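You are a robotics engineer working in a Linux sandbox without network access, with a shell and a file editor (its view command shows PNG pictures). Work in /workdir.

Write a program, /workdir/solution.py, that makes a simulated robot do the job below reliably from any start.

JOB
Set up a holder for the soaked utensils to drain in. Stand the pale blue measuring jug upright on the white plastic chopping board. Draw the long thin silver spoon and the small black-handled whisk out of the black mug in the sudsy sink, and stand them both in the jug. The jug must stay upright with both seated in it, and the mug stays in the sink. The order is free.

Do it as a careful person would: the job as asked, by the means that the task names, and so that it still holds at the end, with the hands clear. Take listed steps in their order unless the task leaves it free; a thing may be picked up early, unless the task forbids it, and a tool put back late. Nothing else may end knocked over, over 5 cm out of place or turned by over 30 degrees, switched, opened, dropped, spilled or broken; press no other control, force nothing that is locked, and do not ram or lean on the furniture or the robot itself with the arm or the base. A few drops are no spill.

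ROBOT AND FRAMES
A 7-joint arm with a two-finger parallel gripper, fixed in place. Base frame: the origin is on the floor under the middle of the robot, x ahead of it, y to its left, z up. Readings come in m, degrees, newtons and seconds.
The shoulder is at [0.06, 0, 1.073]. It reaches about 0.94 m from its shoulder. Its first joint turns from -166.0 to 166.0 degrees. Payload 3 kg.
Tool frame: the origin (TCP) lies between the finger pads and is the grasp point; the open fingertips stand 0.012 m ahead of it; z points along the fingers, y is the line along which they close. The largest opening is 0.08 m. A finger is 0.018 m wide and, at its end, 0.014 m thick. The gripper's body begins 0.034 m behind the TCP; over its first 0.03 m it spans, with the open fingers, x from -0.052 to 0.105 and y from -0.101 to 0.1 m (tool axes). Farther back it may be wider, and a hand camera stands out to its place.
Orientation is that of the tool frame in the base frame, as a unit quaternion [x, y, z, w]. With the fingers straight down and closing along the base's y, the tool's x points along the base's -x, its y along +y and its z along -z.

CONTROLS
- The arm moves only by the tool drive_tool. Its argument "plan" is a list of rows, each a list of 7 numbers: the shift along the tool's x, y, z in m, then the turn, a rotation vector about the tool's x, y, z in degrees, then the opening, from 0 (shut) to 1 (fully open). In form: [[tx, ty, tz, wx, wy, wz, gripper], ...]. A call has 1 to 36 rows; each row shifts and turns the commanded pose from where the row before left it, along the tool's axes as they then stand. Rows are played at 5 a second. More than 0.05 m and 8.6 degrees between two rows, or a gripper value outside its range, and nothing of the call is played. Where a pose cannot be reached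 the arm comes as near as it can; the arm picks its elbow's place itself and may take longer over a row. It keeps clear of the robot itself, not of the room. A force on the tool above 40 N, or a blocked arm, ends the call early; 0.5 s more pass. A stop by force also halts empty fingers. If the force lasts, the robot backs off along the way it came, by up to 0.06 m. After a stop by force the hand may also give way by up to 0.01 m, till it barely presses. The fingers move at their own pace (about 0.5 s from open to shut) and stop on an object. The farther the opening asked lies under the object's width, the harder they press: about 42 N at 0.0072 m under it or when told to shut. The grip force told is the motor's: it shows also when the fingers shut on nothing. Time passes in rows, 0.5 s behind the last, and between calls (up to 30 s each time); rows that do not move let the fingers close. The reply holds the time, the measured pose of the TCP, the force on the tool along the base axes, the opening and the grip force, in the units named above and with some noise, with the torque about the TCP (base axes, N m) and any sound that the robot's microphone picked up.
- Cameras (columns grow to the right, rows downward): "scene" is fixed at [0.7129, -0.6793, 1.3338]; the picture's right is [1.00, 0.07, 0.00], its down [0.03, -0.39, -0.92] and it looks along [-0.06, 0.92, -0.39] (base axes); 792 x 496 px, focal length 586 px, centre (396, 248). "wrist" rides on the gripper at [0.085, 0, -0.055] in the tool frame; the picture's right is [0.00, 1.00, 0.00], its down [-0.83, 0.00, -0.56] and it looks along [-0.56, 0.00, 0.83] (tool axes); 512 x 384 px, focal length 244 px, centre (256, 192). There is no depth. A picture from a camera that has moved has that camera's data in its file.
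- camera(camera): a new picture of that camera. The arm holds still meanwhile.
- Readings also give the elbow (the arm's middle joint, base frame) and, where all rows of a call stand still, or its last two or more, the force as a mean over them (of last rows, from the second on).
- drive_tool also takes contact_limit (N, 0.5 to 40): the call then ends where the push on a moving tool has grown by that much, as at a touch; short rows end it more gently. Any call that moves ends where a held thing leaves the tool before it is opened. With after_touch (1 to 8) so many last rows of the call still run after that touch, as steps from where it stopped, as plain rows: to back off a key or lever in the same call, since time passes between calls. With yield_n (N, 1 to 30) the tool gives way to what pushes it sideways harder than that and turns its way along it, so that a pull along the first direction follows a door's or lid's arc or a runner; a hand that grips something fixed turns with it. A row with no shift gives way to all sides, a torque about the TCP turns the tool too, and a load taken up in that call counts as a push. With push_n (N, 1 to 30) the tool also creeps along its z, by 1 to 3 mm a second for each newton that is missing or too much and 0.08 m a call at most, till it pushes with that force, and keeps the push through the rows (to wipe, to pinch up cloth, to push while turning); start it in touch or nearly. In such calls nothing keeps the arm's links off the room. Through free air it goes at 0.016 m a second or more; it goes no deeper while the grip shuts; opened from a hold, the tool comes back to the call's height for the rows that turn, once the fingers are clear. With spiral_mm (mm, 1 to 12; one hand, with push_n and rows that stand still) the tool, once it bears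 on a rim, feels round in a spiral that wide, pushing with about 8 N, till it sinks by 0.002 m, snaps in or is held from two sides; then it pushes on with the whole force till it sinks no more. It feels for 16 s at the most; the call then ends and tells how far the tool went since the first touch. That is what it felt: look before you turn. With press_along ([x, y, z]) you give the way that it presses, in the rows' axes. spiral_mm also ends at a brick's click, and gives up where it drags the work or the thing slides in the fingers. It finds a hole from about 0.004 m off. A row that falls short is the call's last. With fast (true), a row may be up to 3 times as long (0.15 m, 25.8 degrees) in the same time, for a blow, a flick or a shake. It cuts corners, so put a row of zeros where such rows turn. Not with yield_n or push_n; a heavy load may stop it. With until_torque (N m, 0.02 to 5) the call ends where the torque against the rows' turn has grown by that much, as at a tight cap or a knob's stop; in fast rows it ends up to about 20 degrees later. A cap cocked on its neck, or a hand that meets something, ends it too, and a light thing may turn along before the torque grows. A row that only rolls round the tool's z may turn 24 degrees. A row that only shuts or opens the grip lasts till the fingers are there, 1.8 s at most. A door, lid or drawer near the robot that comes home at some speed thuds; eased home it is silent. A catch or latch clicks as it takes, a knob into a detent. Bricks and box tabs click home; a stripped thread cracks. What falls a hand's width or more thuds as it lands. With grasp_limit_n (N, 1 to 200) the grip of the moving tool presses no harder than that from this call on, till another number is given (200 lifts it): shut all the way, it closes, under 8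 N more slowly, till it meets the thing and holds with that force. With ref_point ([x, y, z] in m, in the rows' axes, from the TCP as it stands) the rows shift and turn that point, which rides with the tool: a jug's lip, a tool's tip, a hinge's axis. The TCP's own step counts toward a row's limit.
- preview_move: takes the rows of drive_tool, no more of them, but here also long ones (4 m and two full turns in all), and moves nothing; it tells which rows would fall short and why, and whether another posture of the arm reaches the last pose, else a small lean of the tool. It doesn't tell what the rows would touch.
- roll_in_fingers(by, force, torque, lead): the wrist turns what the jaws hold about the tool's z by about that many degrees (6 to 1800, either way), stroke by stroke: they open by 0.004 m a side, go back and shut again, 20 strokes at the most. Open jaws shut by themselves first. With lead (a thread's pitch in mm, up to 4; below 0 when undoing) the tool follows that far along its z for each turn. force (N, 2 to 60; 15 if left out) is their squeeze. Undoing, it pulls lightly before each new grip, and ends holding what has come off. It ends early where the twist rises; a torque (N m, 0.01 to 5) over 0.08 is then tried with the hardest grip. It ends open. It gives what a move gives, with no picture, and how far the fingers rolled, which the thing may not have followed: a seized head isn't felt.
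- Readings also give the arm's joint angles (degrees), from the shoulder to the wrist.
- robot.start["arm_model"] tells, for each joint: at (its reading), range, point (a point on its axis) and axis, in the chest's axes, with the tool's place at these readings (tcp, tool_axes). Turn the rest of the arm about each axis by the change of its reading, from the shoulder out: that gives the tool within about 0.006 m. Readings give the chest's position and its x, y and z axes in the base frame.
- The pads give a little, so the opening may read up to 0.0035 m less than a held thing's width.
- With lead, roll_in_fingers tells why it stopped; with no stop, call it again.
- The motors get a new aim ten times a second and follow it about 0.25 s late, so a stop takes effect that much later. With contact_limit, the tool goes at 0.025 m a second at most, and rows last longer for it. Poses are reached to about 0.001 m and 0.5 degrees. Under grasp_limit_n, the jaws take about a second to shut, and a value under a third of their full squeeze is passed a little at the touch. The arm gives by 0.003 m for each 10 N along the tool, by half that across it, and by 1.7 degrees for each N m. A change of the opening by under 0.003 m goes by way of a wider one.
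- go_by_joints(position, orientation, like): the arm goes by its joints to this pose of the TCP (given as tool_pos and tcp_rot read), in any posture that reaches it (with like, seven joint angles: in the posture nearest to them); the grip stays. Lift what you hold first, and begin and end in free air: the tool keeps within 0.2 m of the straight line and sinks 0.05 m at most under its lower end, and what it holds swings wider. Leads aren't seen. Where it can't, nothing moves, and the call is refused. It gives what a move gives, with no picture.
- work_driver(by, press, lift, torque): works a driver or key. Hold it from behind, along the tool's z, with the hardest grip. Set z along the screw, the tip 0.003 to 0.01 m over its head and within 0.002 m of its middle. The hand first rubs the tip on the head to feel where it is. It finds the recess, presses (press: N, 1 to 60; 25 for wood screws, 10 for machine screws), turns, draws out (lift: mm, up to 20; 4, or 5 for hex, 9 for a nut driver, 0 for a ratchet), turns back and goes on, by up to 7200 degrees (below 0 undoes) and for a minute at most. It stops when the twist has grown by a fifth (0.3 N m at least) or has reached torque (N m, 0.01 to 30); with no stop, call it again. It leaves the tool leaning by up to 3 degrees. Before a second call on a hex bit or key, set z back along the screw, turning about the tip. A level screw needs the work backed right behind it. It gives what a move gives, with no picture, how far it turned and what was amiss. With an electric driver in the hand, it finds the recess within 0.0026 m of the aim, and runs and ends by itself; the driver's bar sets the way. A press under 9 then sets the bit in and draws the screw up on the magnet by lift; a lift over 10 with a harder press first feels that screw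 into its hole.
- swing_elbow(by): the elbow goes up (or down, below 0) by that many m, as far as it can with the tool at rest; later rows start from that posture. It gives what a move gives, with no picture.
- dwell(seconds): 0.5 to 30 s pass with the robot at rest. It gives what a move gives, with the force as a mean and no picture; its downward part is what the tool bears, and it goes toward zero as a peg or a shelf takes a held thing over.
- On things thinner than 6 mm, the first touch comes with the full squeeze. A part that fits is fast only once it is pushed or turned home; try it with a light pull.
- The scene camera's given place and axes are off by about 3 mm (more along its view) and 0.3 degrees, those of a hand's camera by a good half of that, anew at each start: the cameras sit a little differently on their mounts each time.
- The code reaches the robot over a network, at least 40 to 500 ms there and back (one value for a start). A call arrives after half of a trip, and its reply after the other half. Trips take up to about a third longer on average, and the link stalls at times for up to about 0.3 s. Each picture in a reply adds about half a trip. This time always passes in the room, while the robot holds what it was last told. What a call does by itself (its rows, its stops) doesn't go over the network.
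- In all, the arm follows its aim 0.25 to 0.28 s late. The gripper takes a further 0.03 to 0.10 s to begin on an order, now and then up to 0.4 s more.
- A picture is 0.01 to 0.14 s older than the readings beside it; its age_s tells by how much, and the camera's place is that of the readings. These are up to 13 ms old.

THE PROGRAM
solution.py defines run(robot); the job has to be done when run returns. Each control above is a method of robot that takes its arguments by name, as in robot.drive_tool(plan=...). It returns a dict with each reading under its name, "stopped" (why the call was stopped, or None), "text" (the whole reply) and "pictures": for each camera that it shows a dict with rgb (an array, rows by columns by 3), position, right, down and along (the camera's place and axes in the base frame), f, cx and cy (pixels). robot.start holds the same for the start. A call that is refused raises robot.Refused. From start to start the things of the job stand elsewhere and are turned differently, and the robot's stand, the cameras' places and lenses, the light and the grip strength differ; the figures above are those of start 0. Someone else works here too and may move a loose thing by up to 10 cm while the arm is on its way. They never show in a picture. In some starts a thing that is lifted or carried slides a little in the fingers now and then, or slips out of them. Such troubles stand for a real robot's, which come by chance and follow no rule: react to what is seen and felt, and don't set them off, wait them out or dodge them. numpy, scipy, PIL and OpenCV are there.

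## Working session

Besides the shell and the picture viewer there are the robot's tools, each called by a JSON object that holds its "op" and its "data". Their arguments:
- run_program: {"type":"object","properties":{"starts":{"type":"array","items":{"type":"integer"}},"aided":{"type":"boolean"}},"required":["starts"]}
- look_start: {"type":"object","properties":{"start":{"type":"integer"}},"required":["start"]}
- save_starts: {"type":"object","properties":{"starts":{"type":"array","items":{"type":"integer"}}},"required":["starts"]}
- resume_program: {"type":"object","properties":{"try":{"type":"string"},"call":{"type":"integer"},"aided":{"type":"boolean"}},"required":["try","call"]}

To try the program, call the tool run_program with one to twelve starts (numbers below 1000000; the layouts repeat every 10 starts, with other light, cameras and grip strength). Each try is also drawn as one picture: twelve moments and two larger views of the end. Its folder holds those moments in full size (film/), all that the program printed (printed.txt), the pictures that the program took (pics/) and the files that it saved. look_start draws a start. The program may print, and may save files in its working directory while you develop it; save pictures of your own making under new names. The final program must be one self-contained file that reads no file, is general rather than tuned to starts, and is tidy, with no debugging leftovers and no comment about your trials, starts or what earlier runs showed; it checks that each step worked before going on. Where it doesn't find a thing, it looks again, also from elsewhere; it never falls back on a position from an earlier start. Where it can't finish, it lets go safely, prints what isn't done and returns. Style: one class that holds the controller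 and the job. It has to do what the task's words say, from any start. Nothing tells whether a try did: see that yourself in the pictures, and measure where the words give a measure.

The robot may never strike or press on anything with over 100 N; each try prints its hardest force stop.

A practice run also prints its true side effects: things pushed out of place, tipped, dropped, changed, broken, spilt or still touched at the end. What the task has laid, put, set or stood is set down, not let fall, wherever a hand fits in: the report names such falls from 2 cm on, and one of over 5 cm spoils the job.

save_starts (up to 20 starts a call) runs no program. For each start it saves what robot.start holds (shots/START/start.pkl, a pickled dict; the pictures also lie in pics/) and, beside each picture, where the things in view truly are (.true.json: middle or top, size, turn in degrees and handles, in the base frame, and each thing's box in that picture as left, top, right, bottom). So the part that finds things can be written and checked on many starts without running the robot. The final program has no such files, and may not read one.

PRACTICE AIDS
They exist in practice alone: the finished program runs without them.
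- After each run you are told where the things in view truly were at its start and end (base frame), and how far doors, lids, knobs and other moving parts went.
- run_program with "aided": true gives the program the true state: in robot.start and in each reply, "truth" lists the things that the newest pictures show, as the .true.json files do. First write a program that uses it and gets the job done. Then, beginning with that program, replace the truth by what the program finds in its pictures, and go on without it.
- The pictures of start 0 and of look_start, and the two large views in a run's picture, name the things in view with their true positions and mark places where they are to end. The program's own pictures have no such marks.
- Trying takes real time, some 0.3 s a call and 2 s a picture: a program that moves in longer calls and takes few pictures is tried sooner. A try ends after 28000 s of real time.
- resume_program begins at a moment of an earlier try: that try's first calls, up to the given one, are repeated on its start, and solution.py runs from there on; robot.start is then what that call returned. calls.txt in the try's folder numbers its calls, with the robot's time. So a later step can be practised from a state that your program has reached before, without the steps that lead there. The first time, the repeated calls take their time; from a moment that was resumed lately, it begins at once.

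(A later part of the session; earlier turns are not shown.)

{"op": "run_program", "data": {"starts": [212,213,214,215,216,217,218,219,220,221,222,223], "aided": false}}

```text
start 212: the program ran to its end; ended at 189 s after 108 calls; force stops 0; side effects: none; picture: runs/043_start212/film.png
truly, at the start (base frame, m): measuring jug middle [0.495, 0.605, 0.972], turned -21.0 degrees; plastic board middle [0.499, 0.216, 0.905], turned 180.0 degrees; long spoon middle [0.907, -0.096, 0.87], turned -158.0 degrees; small whisk middle [0.863, -0.128, 0.845], turned 84.0 degrees; sponge middle [0.73, 0.135, 0.916]
truly, at the end (base frame, m): measuring jug middle [0.506, 0.207, 0.983], turned -50.0 degrees; plastic board middle [0.499, 0.216, 0.905], turned 180.0 degrees; long spoon middle [0.511, 0.172, 1.038], turned 90.0 degrees; small whisk middle [0.5, 0.26, 1.017], turned -94.0 degrees
truly, parts that move: top kitchen drawer slides from 0 (shut) to 475 (open) mm: 0 at the start, 0 to 0 on the way, 0 at the end; second kitchen drawer slides from 0 (shut) to 475 (open) mm: 0 at the start, 0 to 0 on the way, 0 at the end; hot tap turns from 0 (shut) to 80 (open) degrees: 0 at the start, 0 to 0 on the way, 0 at the end; tap spout turns from -50 (shut) to 50 (open) degrees: 50 at the start, 50 to 50 on the way, 50 at the end; cold tap turns from 0 (shut) to 80 (open) degrees: 0 at the start, 0 to 0 on the way, 0 at the end; spray bottle trigger turns from 0 (shut) to 20 (open) degrees: -0 at the start, -0 to -0 on the way, -0 at the end
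Done: the jug stands on the board with the whisk and the spoon in it.

start 213: the program ran to its end; ended at 187 s after 111 calls; force stops 0; side effects: none; picture: runs/043_start213/film.png
truly, at the start (base frame, m): measuring jug middle [0.392, 0.8, 0.972], turned 142.0 degrees; plastic board middle [0.43, 0.44, 0.905], turned -90.0 degrees; long spoon middle [0.807, 0.154, 0.87], turned -158.0 degrees; small whisk middle [0.763, 0.121, 0.845], turned 84.0 degrees; sponge middle [0.63, 0.385, 0.916]; scouring pad middle [0.645, 0.505, 0.905]
truly, at the end (base frame, m): measuring jug middle [0.414, 0.451, 0.983], turned 125.0 degrees; plastic board middle [0.43, 0.44, 0.905], turned -90.0 degrees; long spoon middle [0.461, 0.388, 1.039], turned 116.0 degrees; small whisk middle [0.408, 0.473, 1.015], turned -71.0 degrees; sponge middle [0.63, 0.385, 0.916]
truly, parts that move: top kitchen drawer slides from 0 (shut) to 475 (open) mm: 0 at the start, 0 to 0 on the way, 0 at the end; hot tap turns from 0 (shut) to 80 (open) degrees: 0 at the start, 0 to 0 on the way, 0 at the end; tap spout turns from -50 (shut) to 50 (open) degrees: 50 at the start, 50 to 50 on the way, 50 at the end; cold tap turns from 0 (shut) to 80 (open) degrees: 0 at the start, 0 to 0 on the way, 0 at the end; spray bottle trigger turns from 0 (shut) to 20 (open) degrees: -0 at the start, -0 to -0 on the way, -0 at the end
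Done: the jug stands on the board with the whisk and the spoon in it.

start 214: the program ran to its end; ended at 210 s after 115 calls; force stops 0; side effects: none; picture: runs/043_start214/film.png
truly, at the start (base frame, m): measuring jug middle [0.341, 0.752, 0.972], turned -2.0 degrees; plastic board middle [0.343, 0.552, 0.905], turned -177.0 degrees; long spoon middle [0.757, 0.204, 0.87], turned -158.0 degrees; small whisk middle [0.713, 0.171, 0.845], turned 84.0 degrees; sponge middle [0.58, 0.435, 0.916]
truly, at the end (base frame, m): measuring jug middle [0.356, 0.551, 0.983], turned -11.0 degrees; plastic board middle [0.343, 0.552, 0.905], turned -177.0 degrees; long spoon middle [0.374, 0.51, 1.041], turned 110.0 degrees; small whisk middle [0.319, 0.588, 1.016], turned -46.0 degrees
truly, parts that move: top kitchen drawer slides from 0 (shut) to 475 (open) mm: 0 at the start, 0 to 0 on the way, 0 at the end; second kitchen drawer slides from 0 (shut) to 475 (open) mm: 0 at the start, 0 to 0 on the way, 0 at the end; hot tap turns from 0 (shut) to 80 (open) degrees: 0 at the start, 0 to 0 on the way, 0 at the end; tap spout turns from -50 (shut) to 50 (open) degrees: 50 at the start, 50 to 50 on the way, 50 at the end; cold tap turns from 0 (shut) to 80 (open) degrees: 0 at the start, 0 to 0 on the way, 0 at the end; spray bottle trigger turns from 0 (shut) to 20 (open) degrees: -0 at the start, -0 to -0 on the way, -0 at the end
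Done: the jug stands on the board with the whisk and the spoon in it.

start 215: the program ran to its end; ended at 188 s after 107 calls; force stops 0; side effects: none; picture: runs/043_start215/film.png
truly, at the start (base frame, m): measuring jug middle [0.497, 0.506, 0.972], turned 94.0 degrees; plastic board middle [0.532, 0.231, 0.905], turned -97.0 degrees; long spoon middle [0.907, -0.096, 0.87], turned -158.0 degrees; small whisk middle [0.863, -0.129, 0.845], turned 84.0 degrees
truly, at the end (base frame, m): measuring jug middle [0.539, 0.241, 0.983], turned 75.0 degrees; plastic board middle [0.532, 0.231, 0.905], turned -97.0 degrees; long spoon middle [0.523, 0.169, 1.038], turned 55.0 degrees; small whisk middle [0.539, 0.262, 1.014], turned -92.0 degrees; sponge middle [0.73, 0.135, 0.916]
truly, parts that move: top kitchen drawer slides from 0 (shut) to 475 (open) mm: 0 at the start, 0 to 0 on the way, 0 at the end; second kitchen drawer slides from 0 (shut) to 475 (open) mm: 0 at the start, 0 to 0 on the way, 0 at the end; hot tap turns from 0 (shut) to 80 (open) degrees: 0 at the start, 0 to 0 on the way, 0 at the end; tap spout turns from -50 (shut) to 50 (open) degrees: 50 at the start, 50 to 50 on the way, 50 at the end; cold tap turns from 0 (shut) to 80 (open) degrees: 0 at the start, 0 to 0 on the way, 0 at the end; spray bottle trigger turns from 0 (shut) to 20 (open) degrees: -0 at the start, -0 to -0 on the way, -0 at the end
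Done: the jug stands on the board with the whisk and the spoon in it.

start 216: the program ran to its end; ended at 204 s after 105 calls; force stops 0; side effects: none; picture: runs/043_start216/film.png
truly, at the start (base frame, m): measuring jug middle [0.408, 0.574, 0.972], turned -94.0 degrees; plastic board middle [0.435, 0.178, 0.905], turned 93.0 degrees; long spoon middle [0.857, -0.146, 0.87], turned -158.0 degrees; small whisk middle [0.813, -0.178, 0.845], turned 84.0 degrees
truly, at the end (base frame, m): measuring jug middle [0.424, 0.167, 0.983], turned -127.0 degrees; plastic board middle [0.435, 0.178, 0.905], turned 93.0 degrees; long spoon middle [0.471, 0.143, 1.04], turned 115.0 degrees; small whisk middle [0.436, 0.216, 1.015], turned -92.0 degrees
truly, parts that move: top kitchen drawer slides from 0 (shut) to 475 (open) mm: 0 at the start, 0 to 0 on the way, 0 at the end; hot tap turns from 0 (shut) to 80 (open) degrees: 0 at the start, 0 to 0 on the way, 0 at the end; tap spout turns from -50 (shut) to 50 (open) degrees: 50 at the start, 50 to 50 on the way, 50 at the end; cold tap turns from 0 (shut) to 80 (open) degrees: 0 at the start, 0 to 0 on the way, 0 at the end; spray bottle trigger turns from 0 (shut) to 20 (open) degrees: -0 at the start, -0 to -0 on the way, -0 at the end
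Done: the jug stands on the board with the whisk and the spoon in it.

start 217: the program ran to its end; ended at 264 s after 129 calls; force stops 0; side effects: none; picture: runs/043_start217/film.png
truly, at the start (base frame, m): measuring jug middle [0.782, 0.035, 0.972], turned 154.0 degrees; plastic board middle [0.476, -0.199, 0.905], turned -124.0 degrees; long spoon middle [0.538, -0.745, 0.87], turned 157.0 degrees; small whisk middle [0.484, -0.736, 0.845], turned 39.0 degrees
truly, at the end (base frame, m): measuring jug middle [0.466, -0.187, 0.983], turned 133.0 degrees; plastic board middle [0.476, -0.199, 0.905], turned -124.0 degrees; long spoon middle [0.472, -0.247, 1.041], turned 74.0 degrees; small whisk middle [0.466, -0.191, 1.003], turned -45.0 degrees
truly, parts that move: hot tap turns from 0 (shut) to 80 (open) degrees: 0 at the start, 0 to 0 on the way, 0 at the end; tap spout turns from -50 (shut) to 50 (open) degrees: 50 at the start, 50 to 50 on the way, 50 at the end; cold tap turns from 0 (shut) to 80 (open) degrees: 0 at the start, 0 to 0 on the way, 0 at the end
Looking again, as the jug seems to have been moved.
Done: the jug stands on the board with the whisk and the spoon in it.

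start 218: the program ran to its end; ended at 210 s after 113 calls; force stops 0; side effects: none; picture: runs/043_start218/film.png
truly, at the start (base frame, m): measuring jug middle [0.816, 0.079, 0.972], turned 61.0 degrees; plastic board middle [0.581, -0.146, 0.905], turned 38.0 degrees; long spoon middle [0.609, -0.674, 0.87], turned 157.0 degrees; jug top [0.809, 0.067, 0.904], turned 61.0 degrees; small whisk middle [0.555, -0.666, 0.845], turned 39.0 degrees; sponge middle [0.647, -0.385, 0.916]
truly, at the end (base frame, m): measuring jug middle [0.592, -0.135, 0.983], turned 40.0 degrees; plastic board middle [0.581, -0.146, 0.905], turned 38.0 degrees; long spoon middle [0.555, -0.174, 1.017], turned 23.0 degrees; small whisk middle [0.609, -0.119, 1.015], turned -136.0 degrees
truly, parts that move: hot tap turns from 0 (shut) to 80 (open) degrees: 0 at the start, 0 to 0 on the way, 0 at the end; tap spout turns from -50 (shut) to 50 (open) degrees: 50 at the start, 50 to 50 on the way, 50 at the end; cold tap turns from 0 (shut) to 80 (open) degrees: 0 at the start, 0 to 0 on the way, 0 at the end
Done: the jug stands on the board with the whisk and the spoon in it.

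start 219: the program ran to its end; ended at 242 s after 138 calls; force stops 0; side effects: none; picture: runs/043_start219/film.png
truly, at the start (base frame, m): measuring jug middle [-0.002, 0.745, 0.972], turned 141.0 degrees; plastic board middle [0.174, 0.492, 0.905], turned -50.0 degrees; long spoon middle [0.674, 0.539, 0.87], turned -113.0 degrees; jug top [0.009, 0.736, 0.904], turned 141.0 degrees; small whisk middle [0.666, 0.484, 0.845], turned 129.0 degrees
truly, at the end (base frame, m): measuring jug middle [0.161, 0.503, 0.983], turned 124.0 degrees; plastic board middle [0.174, 0.492, 0.905], turned -50.0 degrees; long spoon middle [0.15, 0.522, 1.027], turned -39.0 degrees; jug top [0.169, 0.491, 0.915], turned 124.0 degrees; small whisk middle [0.133, 0.514, 1.017], turned -25.0 degrees
truly, parts that move: top kitchen drawer slides from 0 (shut) to 475 (open) mm: 0 at the start, 0 to 0 on the way, 0 at the end; hot tap turns from 0 (shut) to 80 (open) degrees: 0 at the start, 0 to 0 on the way, 0 at the end; tap spout turns from -50 (shut) to 50 (open) degrees: 50 at the start, 50 to 50 on the way, 50 at the end; cold tap turns from 0 (shut) to 80 (open) degrees: 0 at the start, 0 to 0 on the way, 0 at the end; spray bottle trigger turns from 0 (shut) to 20 (open) degrees: -0 at the start, -0 to -0 on the way, -0 at the end
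Looking again, as the jug seems to have been moved.
Looking again, as the jug seems to have been moved.
Done: the jug stands on the board with the whisk and the spoon in it.

start 220: the program ran to its end; ended at 191 s after 106 calls; force stops 0; side effects: none; picture: runs/043_start220/film.png
truly, at the start (base frame, m): measuring jug middle [0.519, 0.529, 0.972], turned 37.0 degrees; plastic board middle [0.5, 0.235, 0.905], turned 103.0 degrees; long spoon middle [0.907, -0.096, 0.87], turned -158.0 degrees; small whisk middle [0.863, -0.129, 0.845], turned 84.0 degrees; sponge middle [0.73, 0.135, 0.916]; scouring pad middle [0.745, 0.255, 0.905]
truly, at the end (base frame, m): measuring jug middle [0.516, 0.237, 0.983], turned 18.0 degrees; plastic board middle [0.5, 0.235, 0.905], turned 103.0 degrees; long spoon middle [0.538, 0.197, 1.041], turned 135.0 degrees; small whisk middle [0.505, 0.271, 1.016], turned -97.0 degrees
truly, parts that move: top kitchen drawer slides from 0 (shut) to 475 (open) mm: 0 at the start, 0 to 0 on the way, 0 at the end; second kitchen drawer slides from 0 (shut) to 475 (open) mm: 0 at the start, 0 to 0 on the way, 0 at the end; hot tap turns from 0 (shut) to 80 (open) degrees: 0 at the start, 0 to 0 on the way, 0 at the end; tap spout turns from -50 (shut) to 50 (open) degrees: 50 at the start, 50 to 50 on the way, 50 at the end; cold tap turns from 0 (shut) to 80 (open) degrees: 0 at the start, 0 to 0 on the way, 0 at the end; spray bottle trigger turns from 0 (shut) to 20 (open) degrees: -0 at the start, -0 to -0 on the way, -0 at the end
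Done: the jug stands on the board with the whisk and the spoon in it.

start 221: the program ran to its end; ended at 204 s after 110 calls; force stops 0; side effects: none; picture: runs/043_start221/film.png
truly, at the start (base frame, m): measuring jug middle [0.41, 0.748, 0.972], turned 121.0 degrees; plastic board middle [0.416, 0.314, 0.905], turned 88.0 degrees; long spoon middle [0.857, -0.096, 0.87], turned -158.0 degrees; jug top [0.418, 0.735, 0.904], turned 121.0 degrees; small whisk middle [0.813, -0.128, 0.845], turned 84.0 degrees
truly, at the end (base frame, m): measuring jug middle [0.409, 0.327, 0.983], turned 97.0 degrees; plastic board middle [0.416, 0.314, 0.905], turned 88.0 degrees; long spoon middle [0.456, 0.296, 1.039], turned 157.0 degrees; small whisk middle [0.405, 0.354, 1.017], turned -94.0 degrees
truly, parts that move: top kitchen drawer slides from 0 (shut) to 475 (open) mm: 0 at the start, 0 to 0 on the way, 0 at the end; hot tap turns from 0 (shut) to 80 (open) degrees: 0 at the start, 0 to 0 on the way, 0 at the end; tap spout turns from -50 (shut) to 50 (open) degrees: 50 at the start, 50 to 50 on the way, 50 at the end; cold tap turns from 0 (shut) to 80 (open) degrees: 0 at the start, 0 to 0 on the way, 0 at the end; spray bottle trigger turns from 0 (shut) to 20 (open) degrees: -0 at the start, -0 to -0 on the way, -0 at the end
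Done: the jug stands on the board with the whisk and the spoon in it.

start 222: the program ran to its end; ended at 221 s after 129 calls; force stops 0; side effects: none; picture: runs/043_start222/film.png
truly, at the start (base frame, m): measuring jug middle [0.495, 0.605, 0.972], turned -21.0 degrees; plastic board middle [0.499, 0.216, 0.905], turned 180.0 degrees; long spoon middle [0.907, -0.096, 0.87], turned -158.0 degrees; small whisk middle [0.863, -0.129, 0.845], turned 84.0 degrees
truly, at the end (base frame, m): measuring jug middle [0.509, 0.206, 0.983], turned -47.0 degrees; plastic board middle [0.499, 0.216, 0.905], turned 180.0 degrees; long spoon middle [0.483, 0.242, 1.019], turned -54.0 degrees; small whisk middle [0.47, 0.248, 1.013], turned -31.0 degrees
truly, parts that move: top kitchen drawer slides from 0 (shut) to 475 (open) mm: 0 at the start, 0 to 0 on the way, 0 at the end; second kitchen drawer slides from 0 (shut) to 475 (open) mm: 0 at the start, 0 to 0 on the way, 0 at the end; hot tap turns from 0 (shut) to 80 (open) degrees: 0 at the start, 0 to 0 on the way, 0 at the end; tap spout turns from -50 (shut) to 50 (open) degrees: 50 at the start, 50 to 50 on the way, 50 at the end; cold tap turns from 0 (shut) to 80 (open) degrees: 0 at the start, 0 to 0 on the way, 0 at the end; spray bottle trigger turns from 0 (shut) to 20 (open) degrees: -0 at the start, -0 to -0 on the way, -0 at the end
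Looking again, as the jug seems to have been moved.
Done: the jug stands on the board with the whisk and the spoon in it.

start 223: the program ran to its end; ended at 201 s after 111 calls; force stops 0; side effects: none; picture: runs/043_start223/film.png
truly, at the start (base frame, m): measuring jug middle [0.392, 0.8, 0.972], turned 142.0 degrees; plastic board middle [0.43, 0.44, 0.905], turned -90.0 degrees; long spoon middle [0.807, 0.154, 0.87], turned -158.0 degrees; small whisk middle [0.763, 0.121, 0.845], turned 84.0 degrees; bowl middle [0.741, -0.015, 0.882], turned -90.0 degrees
truly, at the end (base frame, m): measuring jug middle [0.421, 0.452, 0.983], turned 125.0 degrees; plastic board middle [0.43, 0.44, 0.905], turned -90.0 degrees; long spoon middle [0.467, 0.39, 1.038], turned 97.0 degrees; small whisk middle [0.417, 0.476, 1.016], turned -71.0 degrees; sponge middle [0.63, 0.385, 0.916]
truly, parts that move: top kitchen drawer slides from 0 (shut) to 475 (open) mm: 0 at the start, 0 to 0 on the way, 0 at the end; hot tap turns from 0 (shut) to 80 (open) degrees: 0 at the start, 0 to 0 on the way, 0 at the end; tap spout turns from -50 (shut) to 50 (open) degrees: 50 at the start, 50 to 50 on the way, 50 at the end; cold tap turns from 0 (shut) to 80 (open) degrees: 0 at the start, 0 to 0 on the way, 0 at the end; spray bottle trigger turns from 0 (shut) to 20 (open) degrees: -0 at the start, -0 to -0 on the way, -0 at the end
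Done: the jug stands on the board with the whisk and the spoon in it.
```

```bash
cd /workdir; python3 - <<'E'
import cv2,glob,numpy as np
ims=[]
for s in range(212,224):
    im=cv2.imread(f'runs/043_start{s}/film.png')
    a=im[600:1000,0:640]; b=im[600:1000,693:1226]
    t=np.hstack([a,b]); t=cv2.resize(t,None,fx=0.55,fy=0.55,interpolation=cv2.INTER_AREA)
    cv2.putText(t,str(s),(3,18),0,0.6,(0,0,255),2); ims.append(t)
cv2.imwrite('dev/m1.png',np.vstack([np.hstack(ims[i:i+3]) for i in range(0,12,3)]))
E
for s in 217 219 222; do echo $s; grep -c . runs/043_start$s/calls.txt; ls runs/043_start$s/film; done; cmp solution.py runs/043_start223/solution.py && echo "same as run"
```

```text
217
129
00_0s.png
01_22s.png
02_42s.png
03_62s.png
04_83s.png
05_103s.png
06_123s.png
07_141s.png
08_173s.png
09_207s.png
10_234s.png
11_264s.png
219
138
00_0s.png
01_18s.png
02_40s.png
03_57s.png
04_76s.png
05_96s.png
06_116s.png
07_133s.png
08_156s.png
09_184s.png
10_207s.png
11_242s.png
222
129
00_0s.png
01_20s.png
02_38s.png
03_57s.png
04_74s.png
05_95s.png
06_113s.png
07_122s.png
08_145s.png
09_174s.png
10_197s.png
11_221s.png
same as run
```

View /workdir/dev/m1.png

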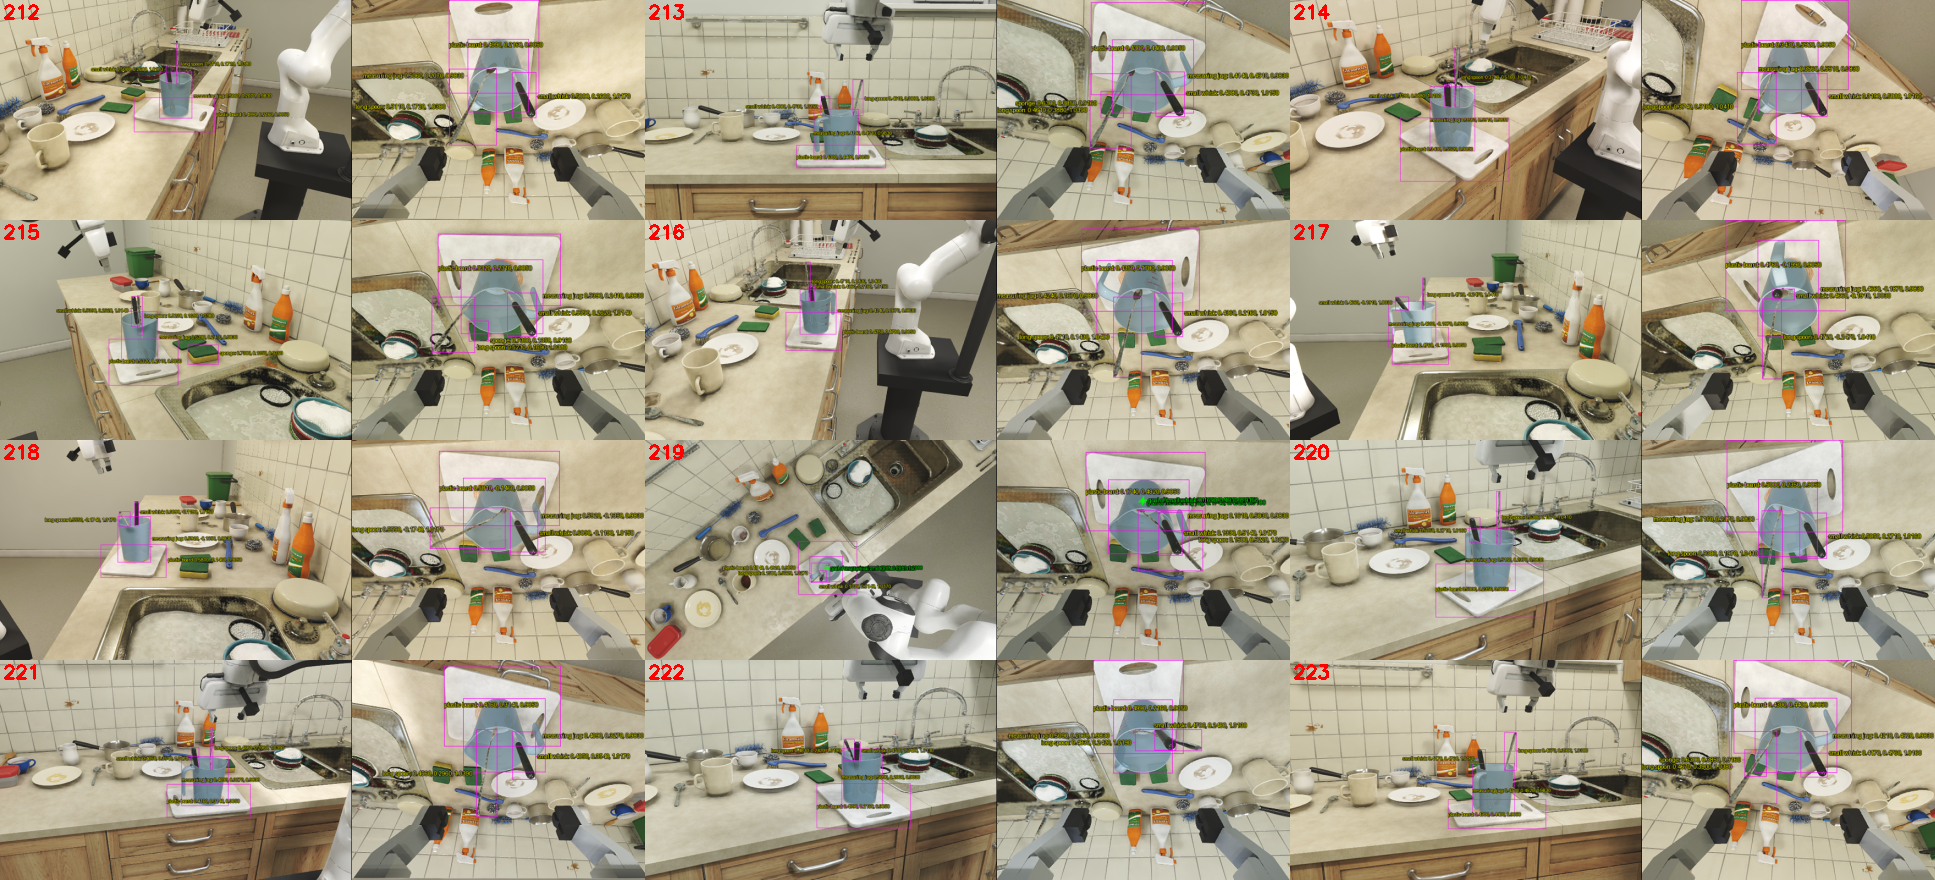

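{"op": "run_program", "data": {"starts": [224,225,226,227,228,229,230,231,232,233,234,235], "aided": false}}

```text
start 224: the program ran to its end; ended at 190 s after 113 calls; force stops 0; side effects: none; picture: runs/044_start224/film.png
truly, at the start (base frame, m): measuring jug middle [0.341, 0.752, 0.972], turned -2.0 degrees; plastic board middle [0.343, 0.552, 0.905], turned -177.0 degrees; long spoon middle [0.757, 0.204, 0.87], turned -158.0 degrees; small whisk middle [0.713, 0.171, 0.845], turned 84.0 degrees
truly, at the end (base frame, m): measuring jug middle [0.359, 0.547, 0.983], turned -11.0 degrees; plastic board middle [0.343, 0.552, 0.905], turned -177.0 degrees; long spoon middle [0.377, 0.507, 1.041], turned 123.0 degrees; small whisk middle [0.323, 0.582, 1.015], turned -47.0 degrees
truly, parts that move: top kitchen drawer slides from 0 (shut) to 475 (open) mm: 0 at the start, 0 to 0 on the way, 0 at the end; second kitchen drawer slides from 0 (shut) to 475 (open) mm: 0 at the start, 0 to 0 on the way, 0 at the end; hot tap turns from 0 (shut) to 80 (open) degrees: 0 at the start, 0 to 0 on the way, 0 at the end; tap spout turns from -50 (shut) to 50 (open) degrees: 50 at the start, 50 to 50 on the way, 50 at the end; cold tap turns from 0 (shut) to 80 (open) degrees: 0 at the start, 0 to 0 on the way, 0 at the end; spray bottle trigger turns from 0 (shut) to 20 (open) degrees: -0 at the start, -0 to -0 on the way, -0 at the end
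Done: the jug stands on the board with the whisk and the spoon in it.

start 225: the program ran to its end; ended at 222 s after 111 calls; force stops 0; side effects: none; picture: runs/044_start225/film.png
truly, at the start (base frame, m): measuring jug middle [0.497, 0.507, 0.972], turned 94.0 degrees; plastic board middle [0.532, 0.231, 0.905], turned -97.0 degrees; long spoon middle [0.907, -0.096, 0.87], turned -158.0 degrees; jug top [0.498, 0.492, 0.904], turned 94.0 degrees; small whisk middle [0.863, -0.128, 0.845], turned 84.0 degrees; sponge middle [0.73, 0.135, 0.916]
truly, at the end (base frame, m): measuring jug middle [0.54, 0.245, 0.983], turned 74.0 degrees; plastic board middle [0.532, 0.231, 0.905], turned -97.0 degrees; long spoon middle [0.528, 0.182, 1.025], turned 62.0 degrees; jug top [0.536, 0.231, 0.915], turned 74.0 degrees; small whisk middle [0.542, 0.267, 1.015], turned -96.0 degrees; sponge middle [0.73, 0.135, 0.916]
truly, parts that move: top kitchen drawer slides from 0 (shut) to 475 (open) mm: 0 at the start, 0 to 0 on the way, 0 at the end; hot tap turns from 0 (shut) to 80 (open) degrees: 0 at the start, 0 to 0 on the way, 0 at the end; tap spout turns from -50 (shut) to 50 (open) degrees: 50 at the start, 50 to 50 on the way, 50 at the end; cold tap turns from 0 (shut) to 80 (open) degrees: 0 at the start, 0 to 0 on the way, 0 at the end
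Done: the jug stands on the board with the whisk and the spoon in it.

start 226: the program ran to its end; ended at 189 s after 108 calls; force stops 0; side effects: none; picture: runs/044_start226/film.png
truly, at the start (base frame, m): measuring jug middle [0.408, 0.574, 0.972], turned -94.0 degrees; plastic board middle [0.435, 0.178, 0.905], turned 93.0 degrees; long spoon middle [0.857, -0.146, 0.87], turned -158.0 degrees; small whisk middle [0.813, -0.179, 0.845], turned 84.0 degrees; sponge middle [0.68, 0.085, 0.916]; scouring pad middle [0.695, 0.205, 0.905]
truly, at the end (base frame, m): measuring jug middle [0.424, 0.165, 0.983], turned -124.0 degrees; plastic board middle [0.435, 0.178, 0.905], turned 93.0 degrees; long spoon middle [0.466, 0.141, 1.041], turned 129.0 degrees; small whisk middle [0.434, 0.214, 1.015], turned -95.0 degrees
truly, parts that move: top kitchen drawer slides from 0 (shut) to 475 (open) mm: 0 at the start, 0 to 0 on the way, 0 at the end; hot tap turns from 0 (shut) to 80 (open) degrees: 0 at the start, 0 to 0 on the way, 0 at the end; tap spout turns from -50 (shut) to 50 (open) degrees: 50 at the start, 50 to 50 on the way, 50 at the end; cold tap turns from 0 (shut) to 80 (open) degrees: 0 at the start, 0 to 0 on the way, 0 at the end
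Done: the jug stands on the board with the whisk and the spoon in it.

start 227: the program ran to its end; ended at 216 s after 113 calls; force stops 0; side effects: none; picture: runs/044_start227/film.png
truly, at the start (base frame, m): measuring jug middle [0.782, 0.035, 0.972], turned 154.0 degrees; plastic board middle [0.476, -0.199, 0.905], turned -124.0 degrees; long spoon middle [0.538, -0.745, 0.87], turned 157.0 degrees; small whisk middle [0.484, -0.736, 0.845], turned 39.0 degrees
truly, at the end (base frame, m): measuring jug middle [0.474, -0.186, 0.983], turned 121.0 degrees; plastic board middle [0.476, -0.199, 0.905], turned -124.0 degrees; long spoon middle [0.475, -0.248, 1.041], turned 73.0 degrees; small whisk middle [0.512, -0.178, 1.015], turned -146.0 degrees
truly, parts that move: hot tap turns from 0 (shut) to 80 (open) degrees: 0 at the start, 0 to 0 on the way, 0 at the end; tap spout turns from -50 (shut) to 50 (open) degrees: 50 at the start, 50 to 50 on the way, 50 at the end; cold tap turns from 0 (shut) to 80 (open) degrees: 0 at the start, 0 to 0 on the way, 0 at the end
Done: the jug stands on the board with the whisk and the spoon in it.

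start 228: the program ran to its end; ended at 209 s after 110 calls; force stops 0; side effects: none; picture: runs/044_start228/film.png
truly, at the start (base frame, m): measuring jug middle [0.816, 0.079, 0.972], turned 61.0 degrees; plastic board middle [0.581, -0.146, 0.905], turned 38.0 degrees; long spoon middle [0.609, -0.674, 0.87], turned 157.0 degrees; small whisk middle [0.555, -0.666, 0.845], turned 39.0 degrees
truly, at the end (base frame, m): measuring jug middle [0.594, -0.138, 0.983], turned 45.0 degrees; plastic board middle [0.581, -0.146, 0.905], turned 38.0 degrees; long spoon middle [0.547, -0.193, 1.033], turned 25.0 degrees; small whisk middle [0.611, -0.122, 1.015], turned -130.0 degrees
truly, parts that move: top kitchen drawer slides from 0 (shut) to 475 (open) mm: 0 at the start, 0 to 0 on the way, 0 at the end; second kitchen drawer slides from 0 (shut) to 475 (open) mm: 0 at the start, 0 to 0 on the way, 0 at the end; hot tap turns from 0 (shut) to 80 (open) degrees: 0 at the start, 0 to 0 on the way, 0 at the end; tap spout turns from -50 (shut) to 50 (open) degrees: 50 at the start, 50 to 50 on the way, 50 at the end; cold tap turns from 0 (shut) to 80 (open) degrees: 0 at the start, 0 to 0 on the way, 0 at the end; spray bottle trigger turns from 0 (shut) to 20 (open) degrees: -0 at the start, -0 to -0 on the way, -0 at the end
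Done: the jug stands on the board with the whisk and the spoon in it.

start 229: the program ran to its end; ended at 259 s after 133 calls; force stops 0; side effects: none; picture: runs/044_start229/film.png
truly, at the start (base frame, m): measuring jug middle [-0.002, 0.745, 0.972], turned 141.0 degrees; plastic board middle [0.174, 0.492, 0.905], turned -50.0 degrees; long spoon middle [0.674, 0.538, 0.87], turned -113.0 degrees; small whisk middle [0.666, 0.484, 0.845], turned 129.0 degrees; scouring pad middle [0.311, 0.672, 0.905]; sponge middle [0.385, 0.576, 0.916]; side plate middle [0.191, 0.806, 0.91], turned -45.0 degrees
truly, at the end (base frame, m): measuring jug middle [0.167, 0.503, 0.983], turned 119.0 degrees; plastic board middle [0.174, 0.492, 0.905], turned -50.0 degrees; long spoon middle [0.227, 0.501, 1.041], turned -174.0 degrees; small whisk middle [0.144, 0.514, 1.016], turned -44.0 degrees
truly, parts that move: top kitchen drawer slides from 0 (shut) to 475 (open) mm: 0 at the start, 0 to 0 on the way, 0 at the end; hot tap turns from 0 (shut) to 80 (open) degrees: 0 at the start, 0 to 0 on the way, 0 at the end; tap spout turns from -50 (shut) to 50 (open) degrees: 50 at the start, 50 to 50 on the way, 50 at the end; cold tap turns from 0 (shut) to 80 (open) degrees: 0 at the start, 0 to 0 on the way, 0 at the end; spray bottle trigger turns from 0 (shut) to 20 (open) degrees: -0 at the start, -0 to -0 on the way, -0 at the end
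Looking again, as the jug seems to have been moved.
Done: the jug stands on the board with the whisk and the spoon in it.

start 230: the program ran to its end; ended at 209 s after 123 calls; force stops 0; side effects: none; picture: runs/044_start230/film.png
truly, at the start (base frame, m): measuring jug middle [0.519, 0.529, 0.972], turned 37.0 degrees; plastic board middle [0.5, 0.235, 0.905], turned 103.0 degrees; long spoon middle [0.907, -0.096, 0.87], turned -158.0 degrees; small whisk middle [0.863, -0.128, 0.845], turned 84.0 degrees
truly, at the end (base frame, m): measuring jug middle [0.514, 0.242, 0.983], turned 17.0 degrees; plastic board middle [0.5, 0.235, 0.905], turned 103.0 degrees; long spoon middle [0.515, 0.192, 1.039], turned 91.0 degrees; small whisk middle [0.503, 0.278, 1.017], turned -94.0 degrees
truly, parts that move: top kitchen drawer slides from 0 (shut) to 475 (open) mm: 0 at the start, 0 to 0 on the way, 0 at the end; second kitchen drawer slides from 0 (shut) to 475 (open) mm: 0 at the start, 0 to 0 on the way, 0 at the end; hot tap turns from 0 (shut) to 80 (open) degrees: 0 at the start, 0 to 0 on the way, 0 at the end; tap spout turns from -50 (shut) to 50 (open) degrees: 50 at the start, 50 to 50 on the way, 50 at the end; cold tap turns from 0 (shut) to 80 (open) degrees: 0 at the start, 0 to 0 on the way, 0 at the end; spray bottle trigger turns from 0 (shut) to 20 (open) degrees: -0 at the start, -0 to -0 on the way, -0 at the end
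Looking again, as the jug seems to have been moved.
Done: the jug stands on the board with the whisk and the spoon in it.

start 231: the program ran to its end; ended at 238 s after 110 calls; force stops 0; side effects: none; picture: runs/044_start231/film.png
truly, at the start (base frame, m): measuring jug middle [0.41, 0.748, 0.972], turned 121.0 degrees; plastic board middle [0.416, 0.314, 0.905], turned 88.0 degrees; small whisk middle [0.813, -0.128, 0.845], turned 84.0 degrees
truly, at the end (base frame, m): measuring jug middle [0.414, 0.326, 0.983], turned 97.0 degrees; plastic board middle [0.416, 0.314, 0.905], turned 88.0 degrees; long spoon middle [0.46, 0.287, 1.041], turned 139.0 degrees; small whisk middle [0.408, 0.349, 1.015], turned -81.0 degrees
truly, parts that move: top kitchen drawer slides from 0 (shut) to 475 (open) mm: 0 at the start, 0 to 0 on the way, 0 at the end; hot tap turns from 0 (shut) to 80 (open) degrees: 0 at the start, 0 to 0 on the way, 0 at the end; tap spout turns from -50 (shut) to 50 (open) degrees: 50 at the start, 50 to 50 on the way, 50 at the end; cold tap turns from 0 (shut) to 80 (open) degrees: 0 at the start, 0 to 0 on the way, 0 at the end; spray bottle trigger turns from 0 (shut) to 20 (open) degrees: -0 at the start, -0 to -0 on the way, -0 at the end
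Done: the jug stands on the board with the whisk and the spoon in it.

start 232: the program ran to its end; ended at 202 s after 109 calls; force stops 0; side effects: none; picture: runs/044_start232/film.png
truly, at the start (base frame, m): measuring jug middle [0.495, 0.605, 0.972], turned -21.0 degrees; plastic board middle [0.499, 0.216, 0.905], turned 180.0 degrees; long spoon middle [0.907, -0.096, 0.87], turned -158.0 degrees; small whisk middle [0.863, -0.129, 0.845], turned 84.0 degrees; scouring pad middle [0.745, 0.255, 0.905]; sponge middle [0.73, 0.135, 0.916]; side plate middle [0.755, 0.435, 0.91], turned -90.0 degrees; top kitchen drawer middle [0.622, 0.385, 0.777], slid to 0.0 (shut 0.0, open 0.475)
truly, at the end (base frame, m): measuring jug middle [0.51, 0.205, 0.983], turned -51.0 degrees; plastic board middle [0.499, 0.216, 0.905], turned 180.0 degrees; long spoon middle [0.512, 0.168, 1.039], turned 85.0 degrees; jug top [0.5, 0.216, 0.915], turned -51.0 degrees; small whisk middle [0.504, 0.253, 1.015], turned -95.0 degrees
truly, parts that move: top kitchen drawer slides from 0 (shut) to 475 (open) mm: 0 at the start, 0 to 0 on the way, 0 at the end; hot tap turns from 0 (shut) to 80 (open) degrees: 0 at the start, 0 to 0 on the way, 0 at the end; tap spout turns from -50 (shut) to 50 (open) degrees: 50 at the start, 50 to 50 on the way, 50 at the end; cold tap turns from 0 (shut) to 80 (open) degrees: 0 at the start, 0 to 0 on the way, 0 at the end
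Done: the jug stands on the board with the whisk and the spoon in it.

start 233: the program ran to its end; ended at 202 s after 128 calls; force stops 0; side effects: none; picture: runs/044_start233/film.png
truly, at the start (base frame, m): measuring jug middle [0.392, 0.8, 0.972], turned 142.0 degrees; plastic board middle [0.43, 0.44, 0.905], turned -90.0 degrees; long spoon middle [0.807, 0.154, 0.87], turned -158.0 degrees; small whisk middle [0.763, 0.121, 0.845], turned 84.0 degrees; sponge middle [0.63, 0.385, 0.916]
truly, at the end (base frame, m): measuring jug middle [0.422, 0.452, 0.983], turned 134.0 degrees; plastic board middle [0.43, 0.44, 0.905], turned -90.0 degrees; long spoon middle [0.469, 0.398, 1.036], turned 109.0 degrees; small whisk middle [0.417, 0.48, 1.016], turned -63.0 degrees; sponge middle [0.63, 0.385, 0.916]
truly, parts that move: top kitchen drawer slides from 0 (shut) to 475 (open) mm: 0 at the start, 0 to 0 on the way, 0 at the end; second kitchen drawer slides from 0 (shut) to 475 (open) mm: 0 at the start, 0 to 0 on the way, 0 at the end; hot tap turns from 0 (shut) to 80 (open) degrees: 0 at the start, 0 to 0 on the way, 0 at the end; tap spout turns from -50 (shut) to 50 (open) degrees: 50 at the start, 50 to 50 on the way, 50 at the end; cold tap turns from 0 (shut) to 80 (open) degrees: 0 at the start, 0 to 0 on the way, 0 at the end; spray bottle trigger turns from 0 (shut) to 20 (open) degrees: -0 at the start, -0 to -0 on the way, -0 at the end
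Looking again, as the jug seems to have been moved.
Done: the jug stands on the board with the whisk and the spoon in it.

start 234: the program ran to its end; ended at 252 s after 157 calls; force stops 0; side effects: none; picture: runs/044_start234/film.png
truly, at the start (base frame, m): measuring jug middle [0.341, 0.752, 0.972], turned -2.0 degrees; plastic board middle [0.343, 0.552, 0.905], turned -177.0 degrees; long spoon middle [0.757, 0.204, 0.87], turned -158.0 degrees; small whisk middle [0.713, 0.172, 0.845], turned 84.0 degrees; sponge middle [0.58, 0.435, 0.916]; bowl middle [0.691, 0.035, 0.882], turned -90.0 degrees; tap spout middle [0.79, -0.137, 1.127], turned to 50.0 degrees (shut -50.0, open 50.0)
truly, at the end (base frame, m): measuring jug middle [0.357, 0.551, 0.983], turned -7.0 degrees; plastic board middle [0.343, 0.552, 0.905], turned -177.0 degrees; long spoon middle [0.377, 0.511, 1.04], turned 110.0 degrees; small whisk middle [0.319, 0.583, 1.015], turned -47.0 degrees
truly, parts that move: tap spout turns from -50 (shut) to 50 (open) degrees: 50 at the start, 50 to 50 on the way, 50 at the end; top kitchen drawer slides from 0 (shut) to 475 (open) mm: 0 at the start, 0 to 0 on the way, 0 at the end; hot tap turns from 0 (shut) to 80 (open) degrees: 0 at the start, 0 to 0 on the way, 0 at the end; cold tap turns from 0 (shut) to 80 (open) degrees: 0 at the start, 0 to 0 on the way, 0 at the end; spray bottle trigger turns from 0 (shut) to 20 (open) degrees: -0 at the start, -0 to -0 on the way, -0 at the end
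Looking again, as the jug seems to have been moved.
Looking again, as the jug seems to have been moved.
Looking again, as the jug seems to have been moved.
Done: the jug stands on the board with the whisk and the spoon in it.

start 235: the program ran to its end; ended at 203 s after 107 calls; force stops 0; side effects: none; picture: runs/044_start235/film.png
truly, at the start (base frame, m): measuring jug middle [0.497, 0.506, 0.972], turned 94.0 degrees; plastic board middle [0.532, 0.231, 0.905], turned -97.0 degrees; long spoon middle [0.907, -0.096, 0.87], turned -158.0 degrees; small whisk middle [0.863, -0.129, 0.845], turned 84.0 degrees
truly, at the end (base frame, m): measuring jug middle [0.536, 0.244, 0.983], turned 69.0 degrees; plastic board middle [0.532, 0.231, 0.905], turned -97.0 degrees; long spoon middle [0.544, 0.271, 1.033], turned -129.0 degrees; small whisk middle [0.526, 0.215, 1.0], turned 69.0 degrees; sponge middle [0.73, 0.135, 0.916]
truly, parts that move: top kitchen drawer slides from 0 (shut) to 475 (open) mm: 0 at the start, 0 to 0 on the way, 0 at the end; second kitchen drawer slides from 0 (shut) to 475 (open) mm: 0 at the start, 0 to 0 on the way, 0 at the end; hot tap turns from 0 (shut) to 80 (open) degrees: 0 at the start, 0 to 0 on the way, 0 at the end; tap spout turns from -50 (shut) to 50 (open) degrees: 50 at the start, 50 to 50 on the way, 50 at the end; cold tap turns from 0 (shut) to 80 (open) degrees: 0 at the start, 0 to 0 on the way, 0 at the end; spray bottle trigger turns from 0 (shut) to 20 (open) degrees: -0 at the start, -0 to -0 on the way, -0 at the end
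Done: the jug stands on the board with the whisk and the spoon in it.
```

```bash
cd /workdir; python3 - <<'E'
import cv2,glob,numpy as np
ims=[]
for s in range(224,236):
    f=sorted(glob.glob(f'runs/044_start{s}/pics/*wrist.png'))[-2]
    t=cv2.imread(f)[0:300,66:446]; t=cv2.resize(t,None,fx=1.15,fy=1.15,interpolation=cv2.INTER_CUBIC)
    cv2.putText(t,str(s),(3,18),0,0.6,(0,0,255),2); ims.append(t)
cv2.imwrite('dev/m1.png',np.vstack([np.hstack(ims[i:i+4]) for i in range(0,12,4)]))
E
cmp solution.py runs/044_start235/solution.py && echo "same as run"; grep -nE "open\(|pickle|truth|import |print\(" solution.py; cat runs/04[34]_start*/printed.txt | sort | uniq -c; grep -l moved runs/04[34]_start*/printed.txt | wc -l
```

```text
same as run
7:import cv2
8:import numpy as np
9:from scipy.spatial.transform import Rotation
1113:                print(f"Letting go was held up, as {trouble}.")
1124:                print(f"Looking again, as {trouble}.")
1128:        print(f"Not done: {'; '.join(left)}." if left else "Done: the jug stands on the board with the whisk and the spoon in it.")
     24 Done: the jug stands on the board with the whisk and the spoon in it.
     10 Looking again, as the jug seems to have been moved.
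7
```

View /workdir/dev/m1.png

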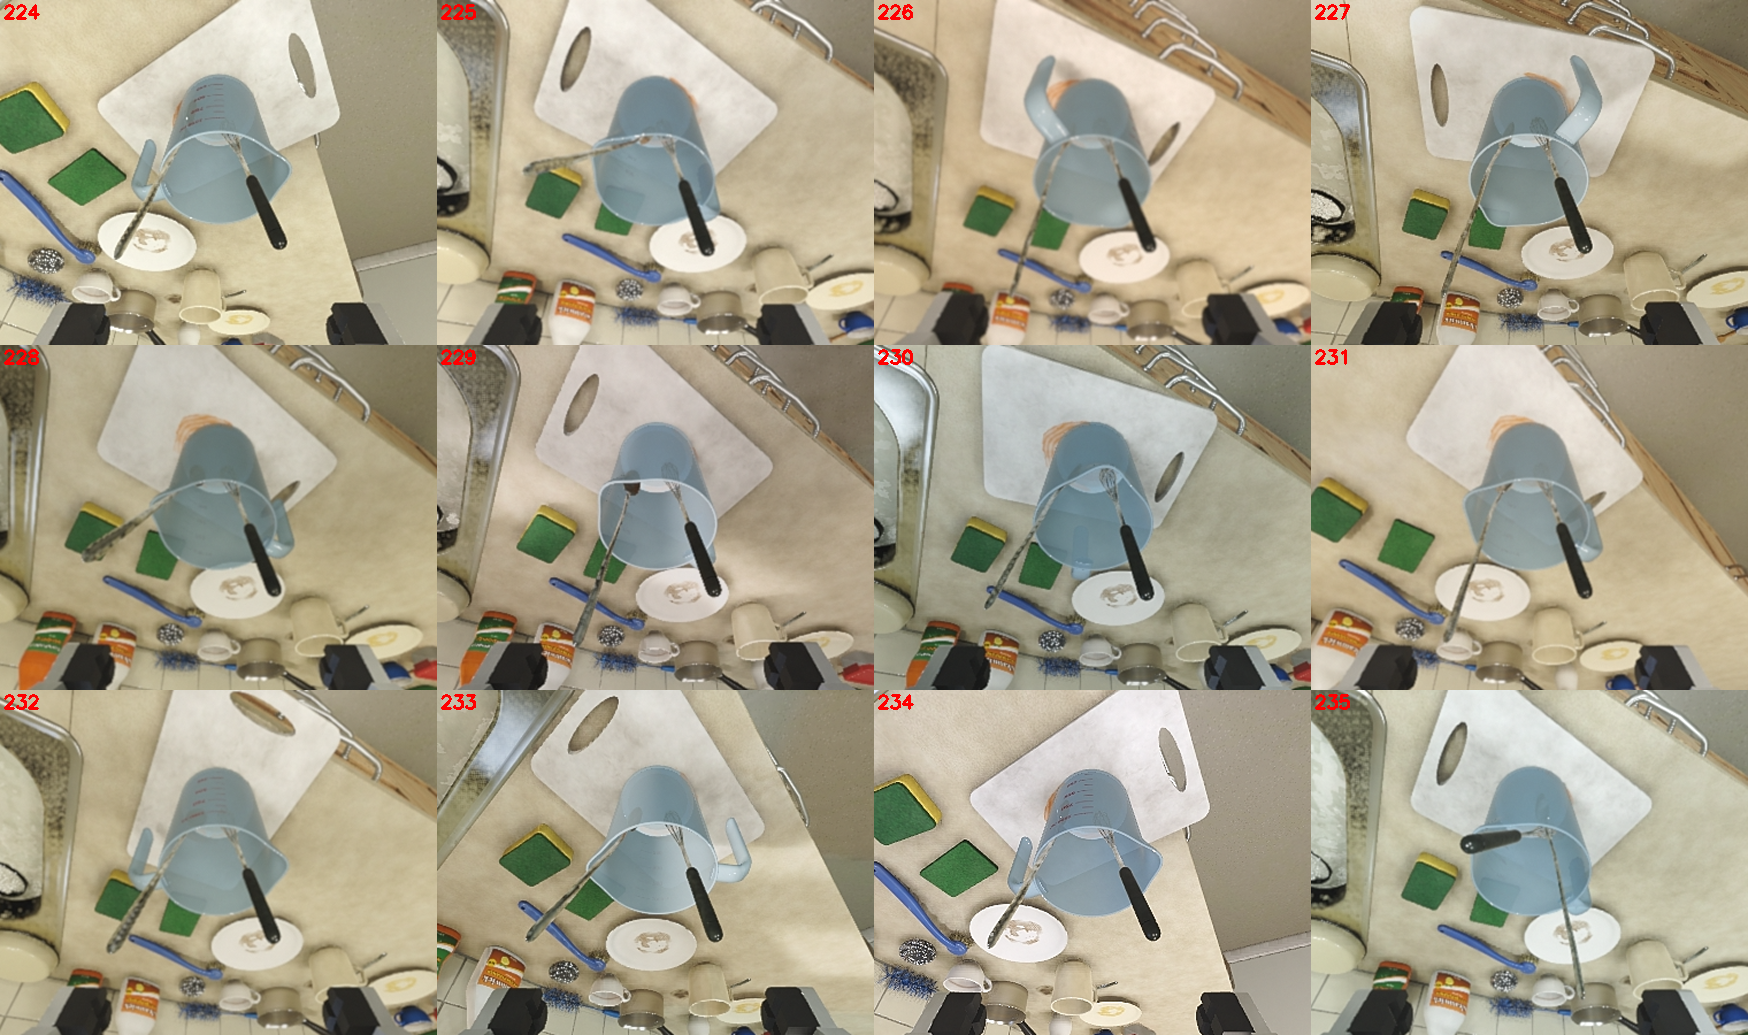

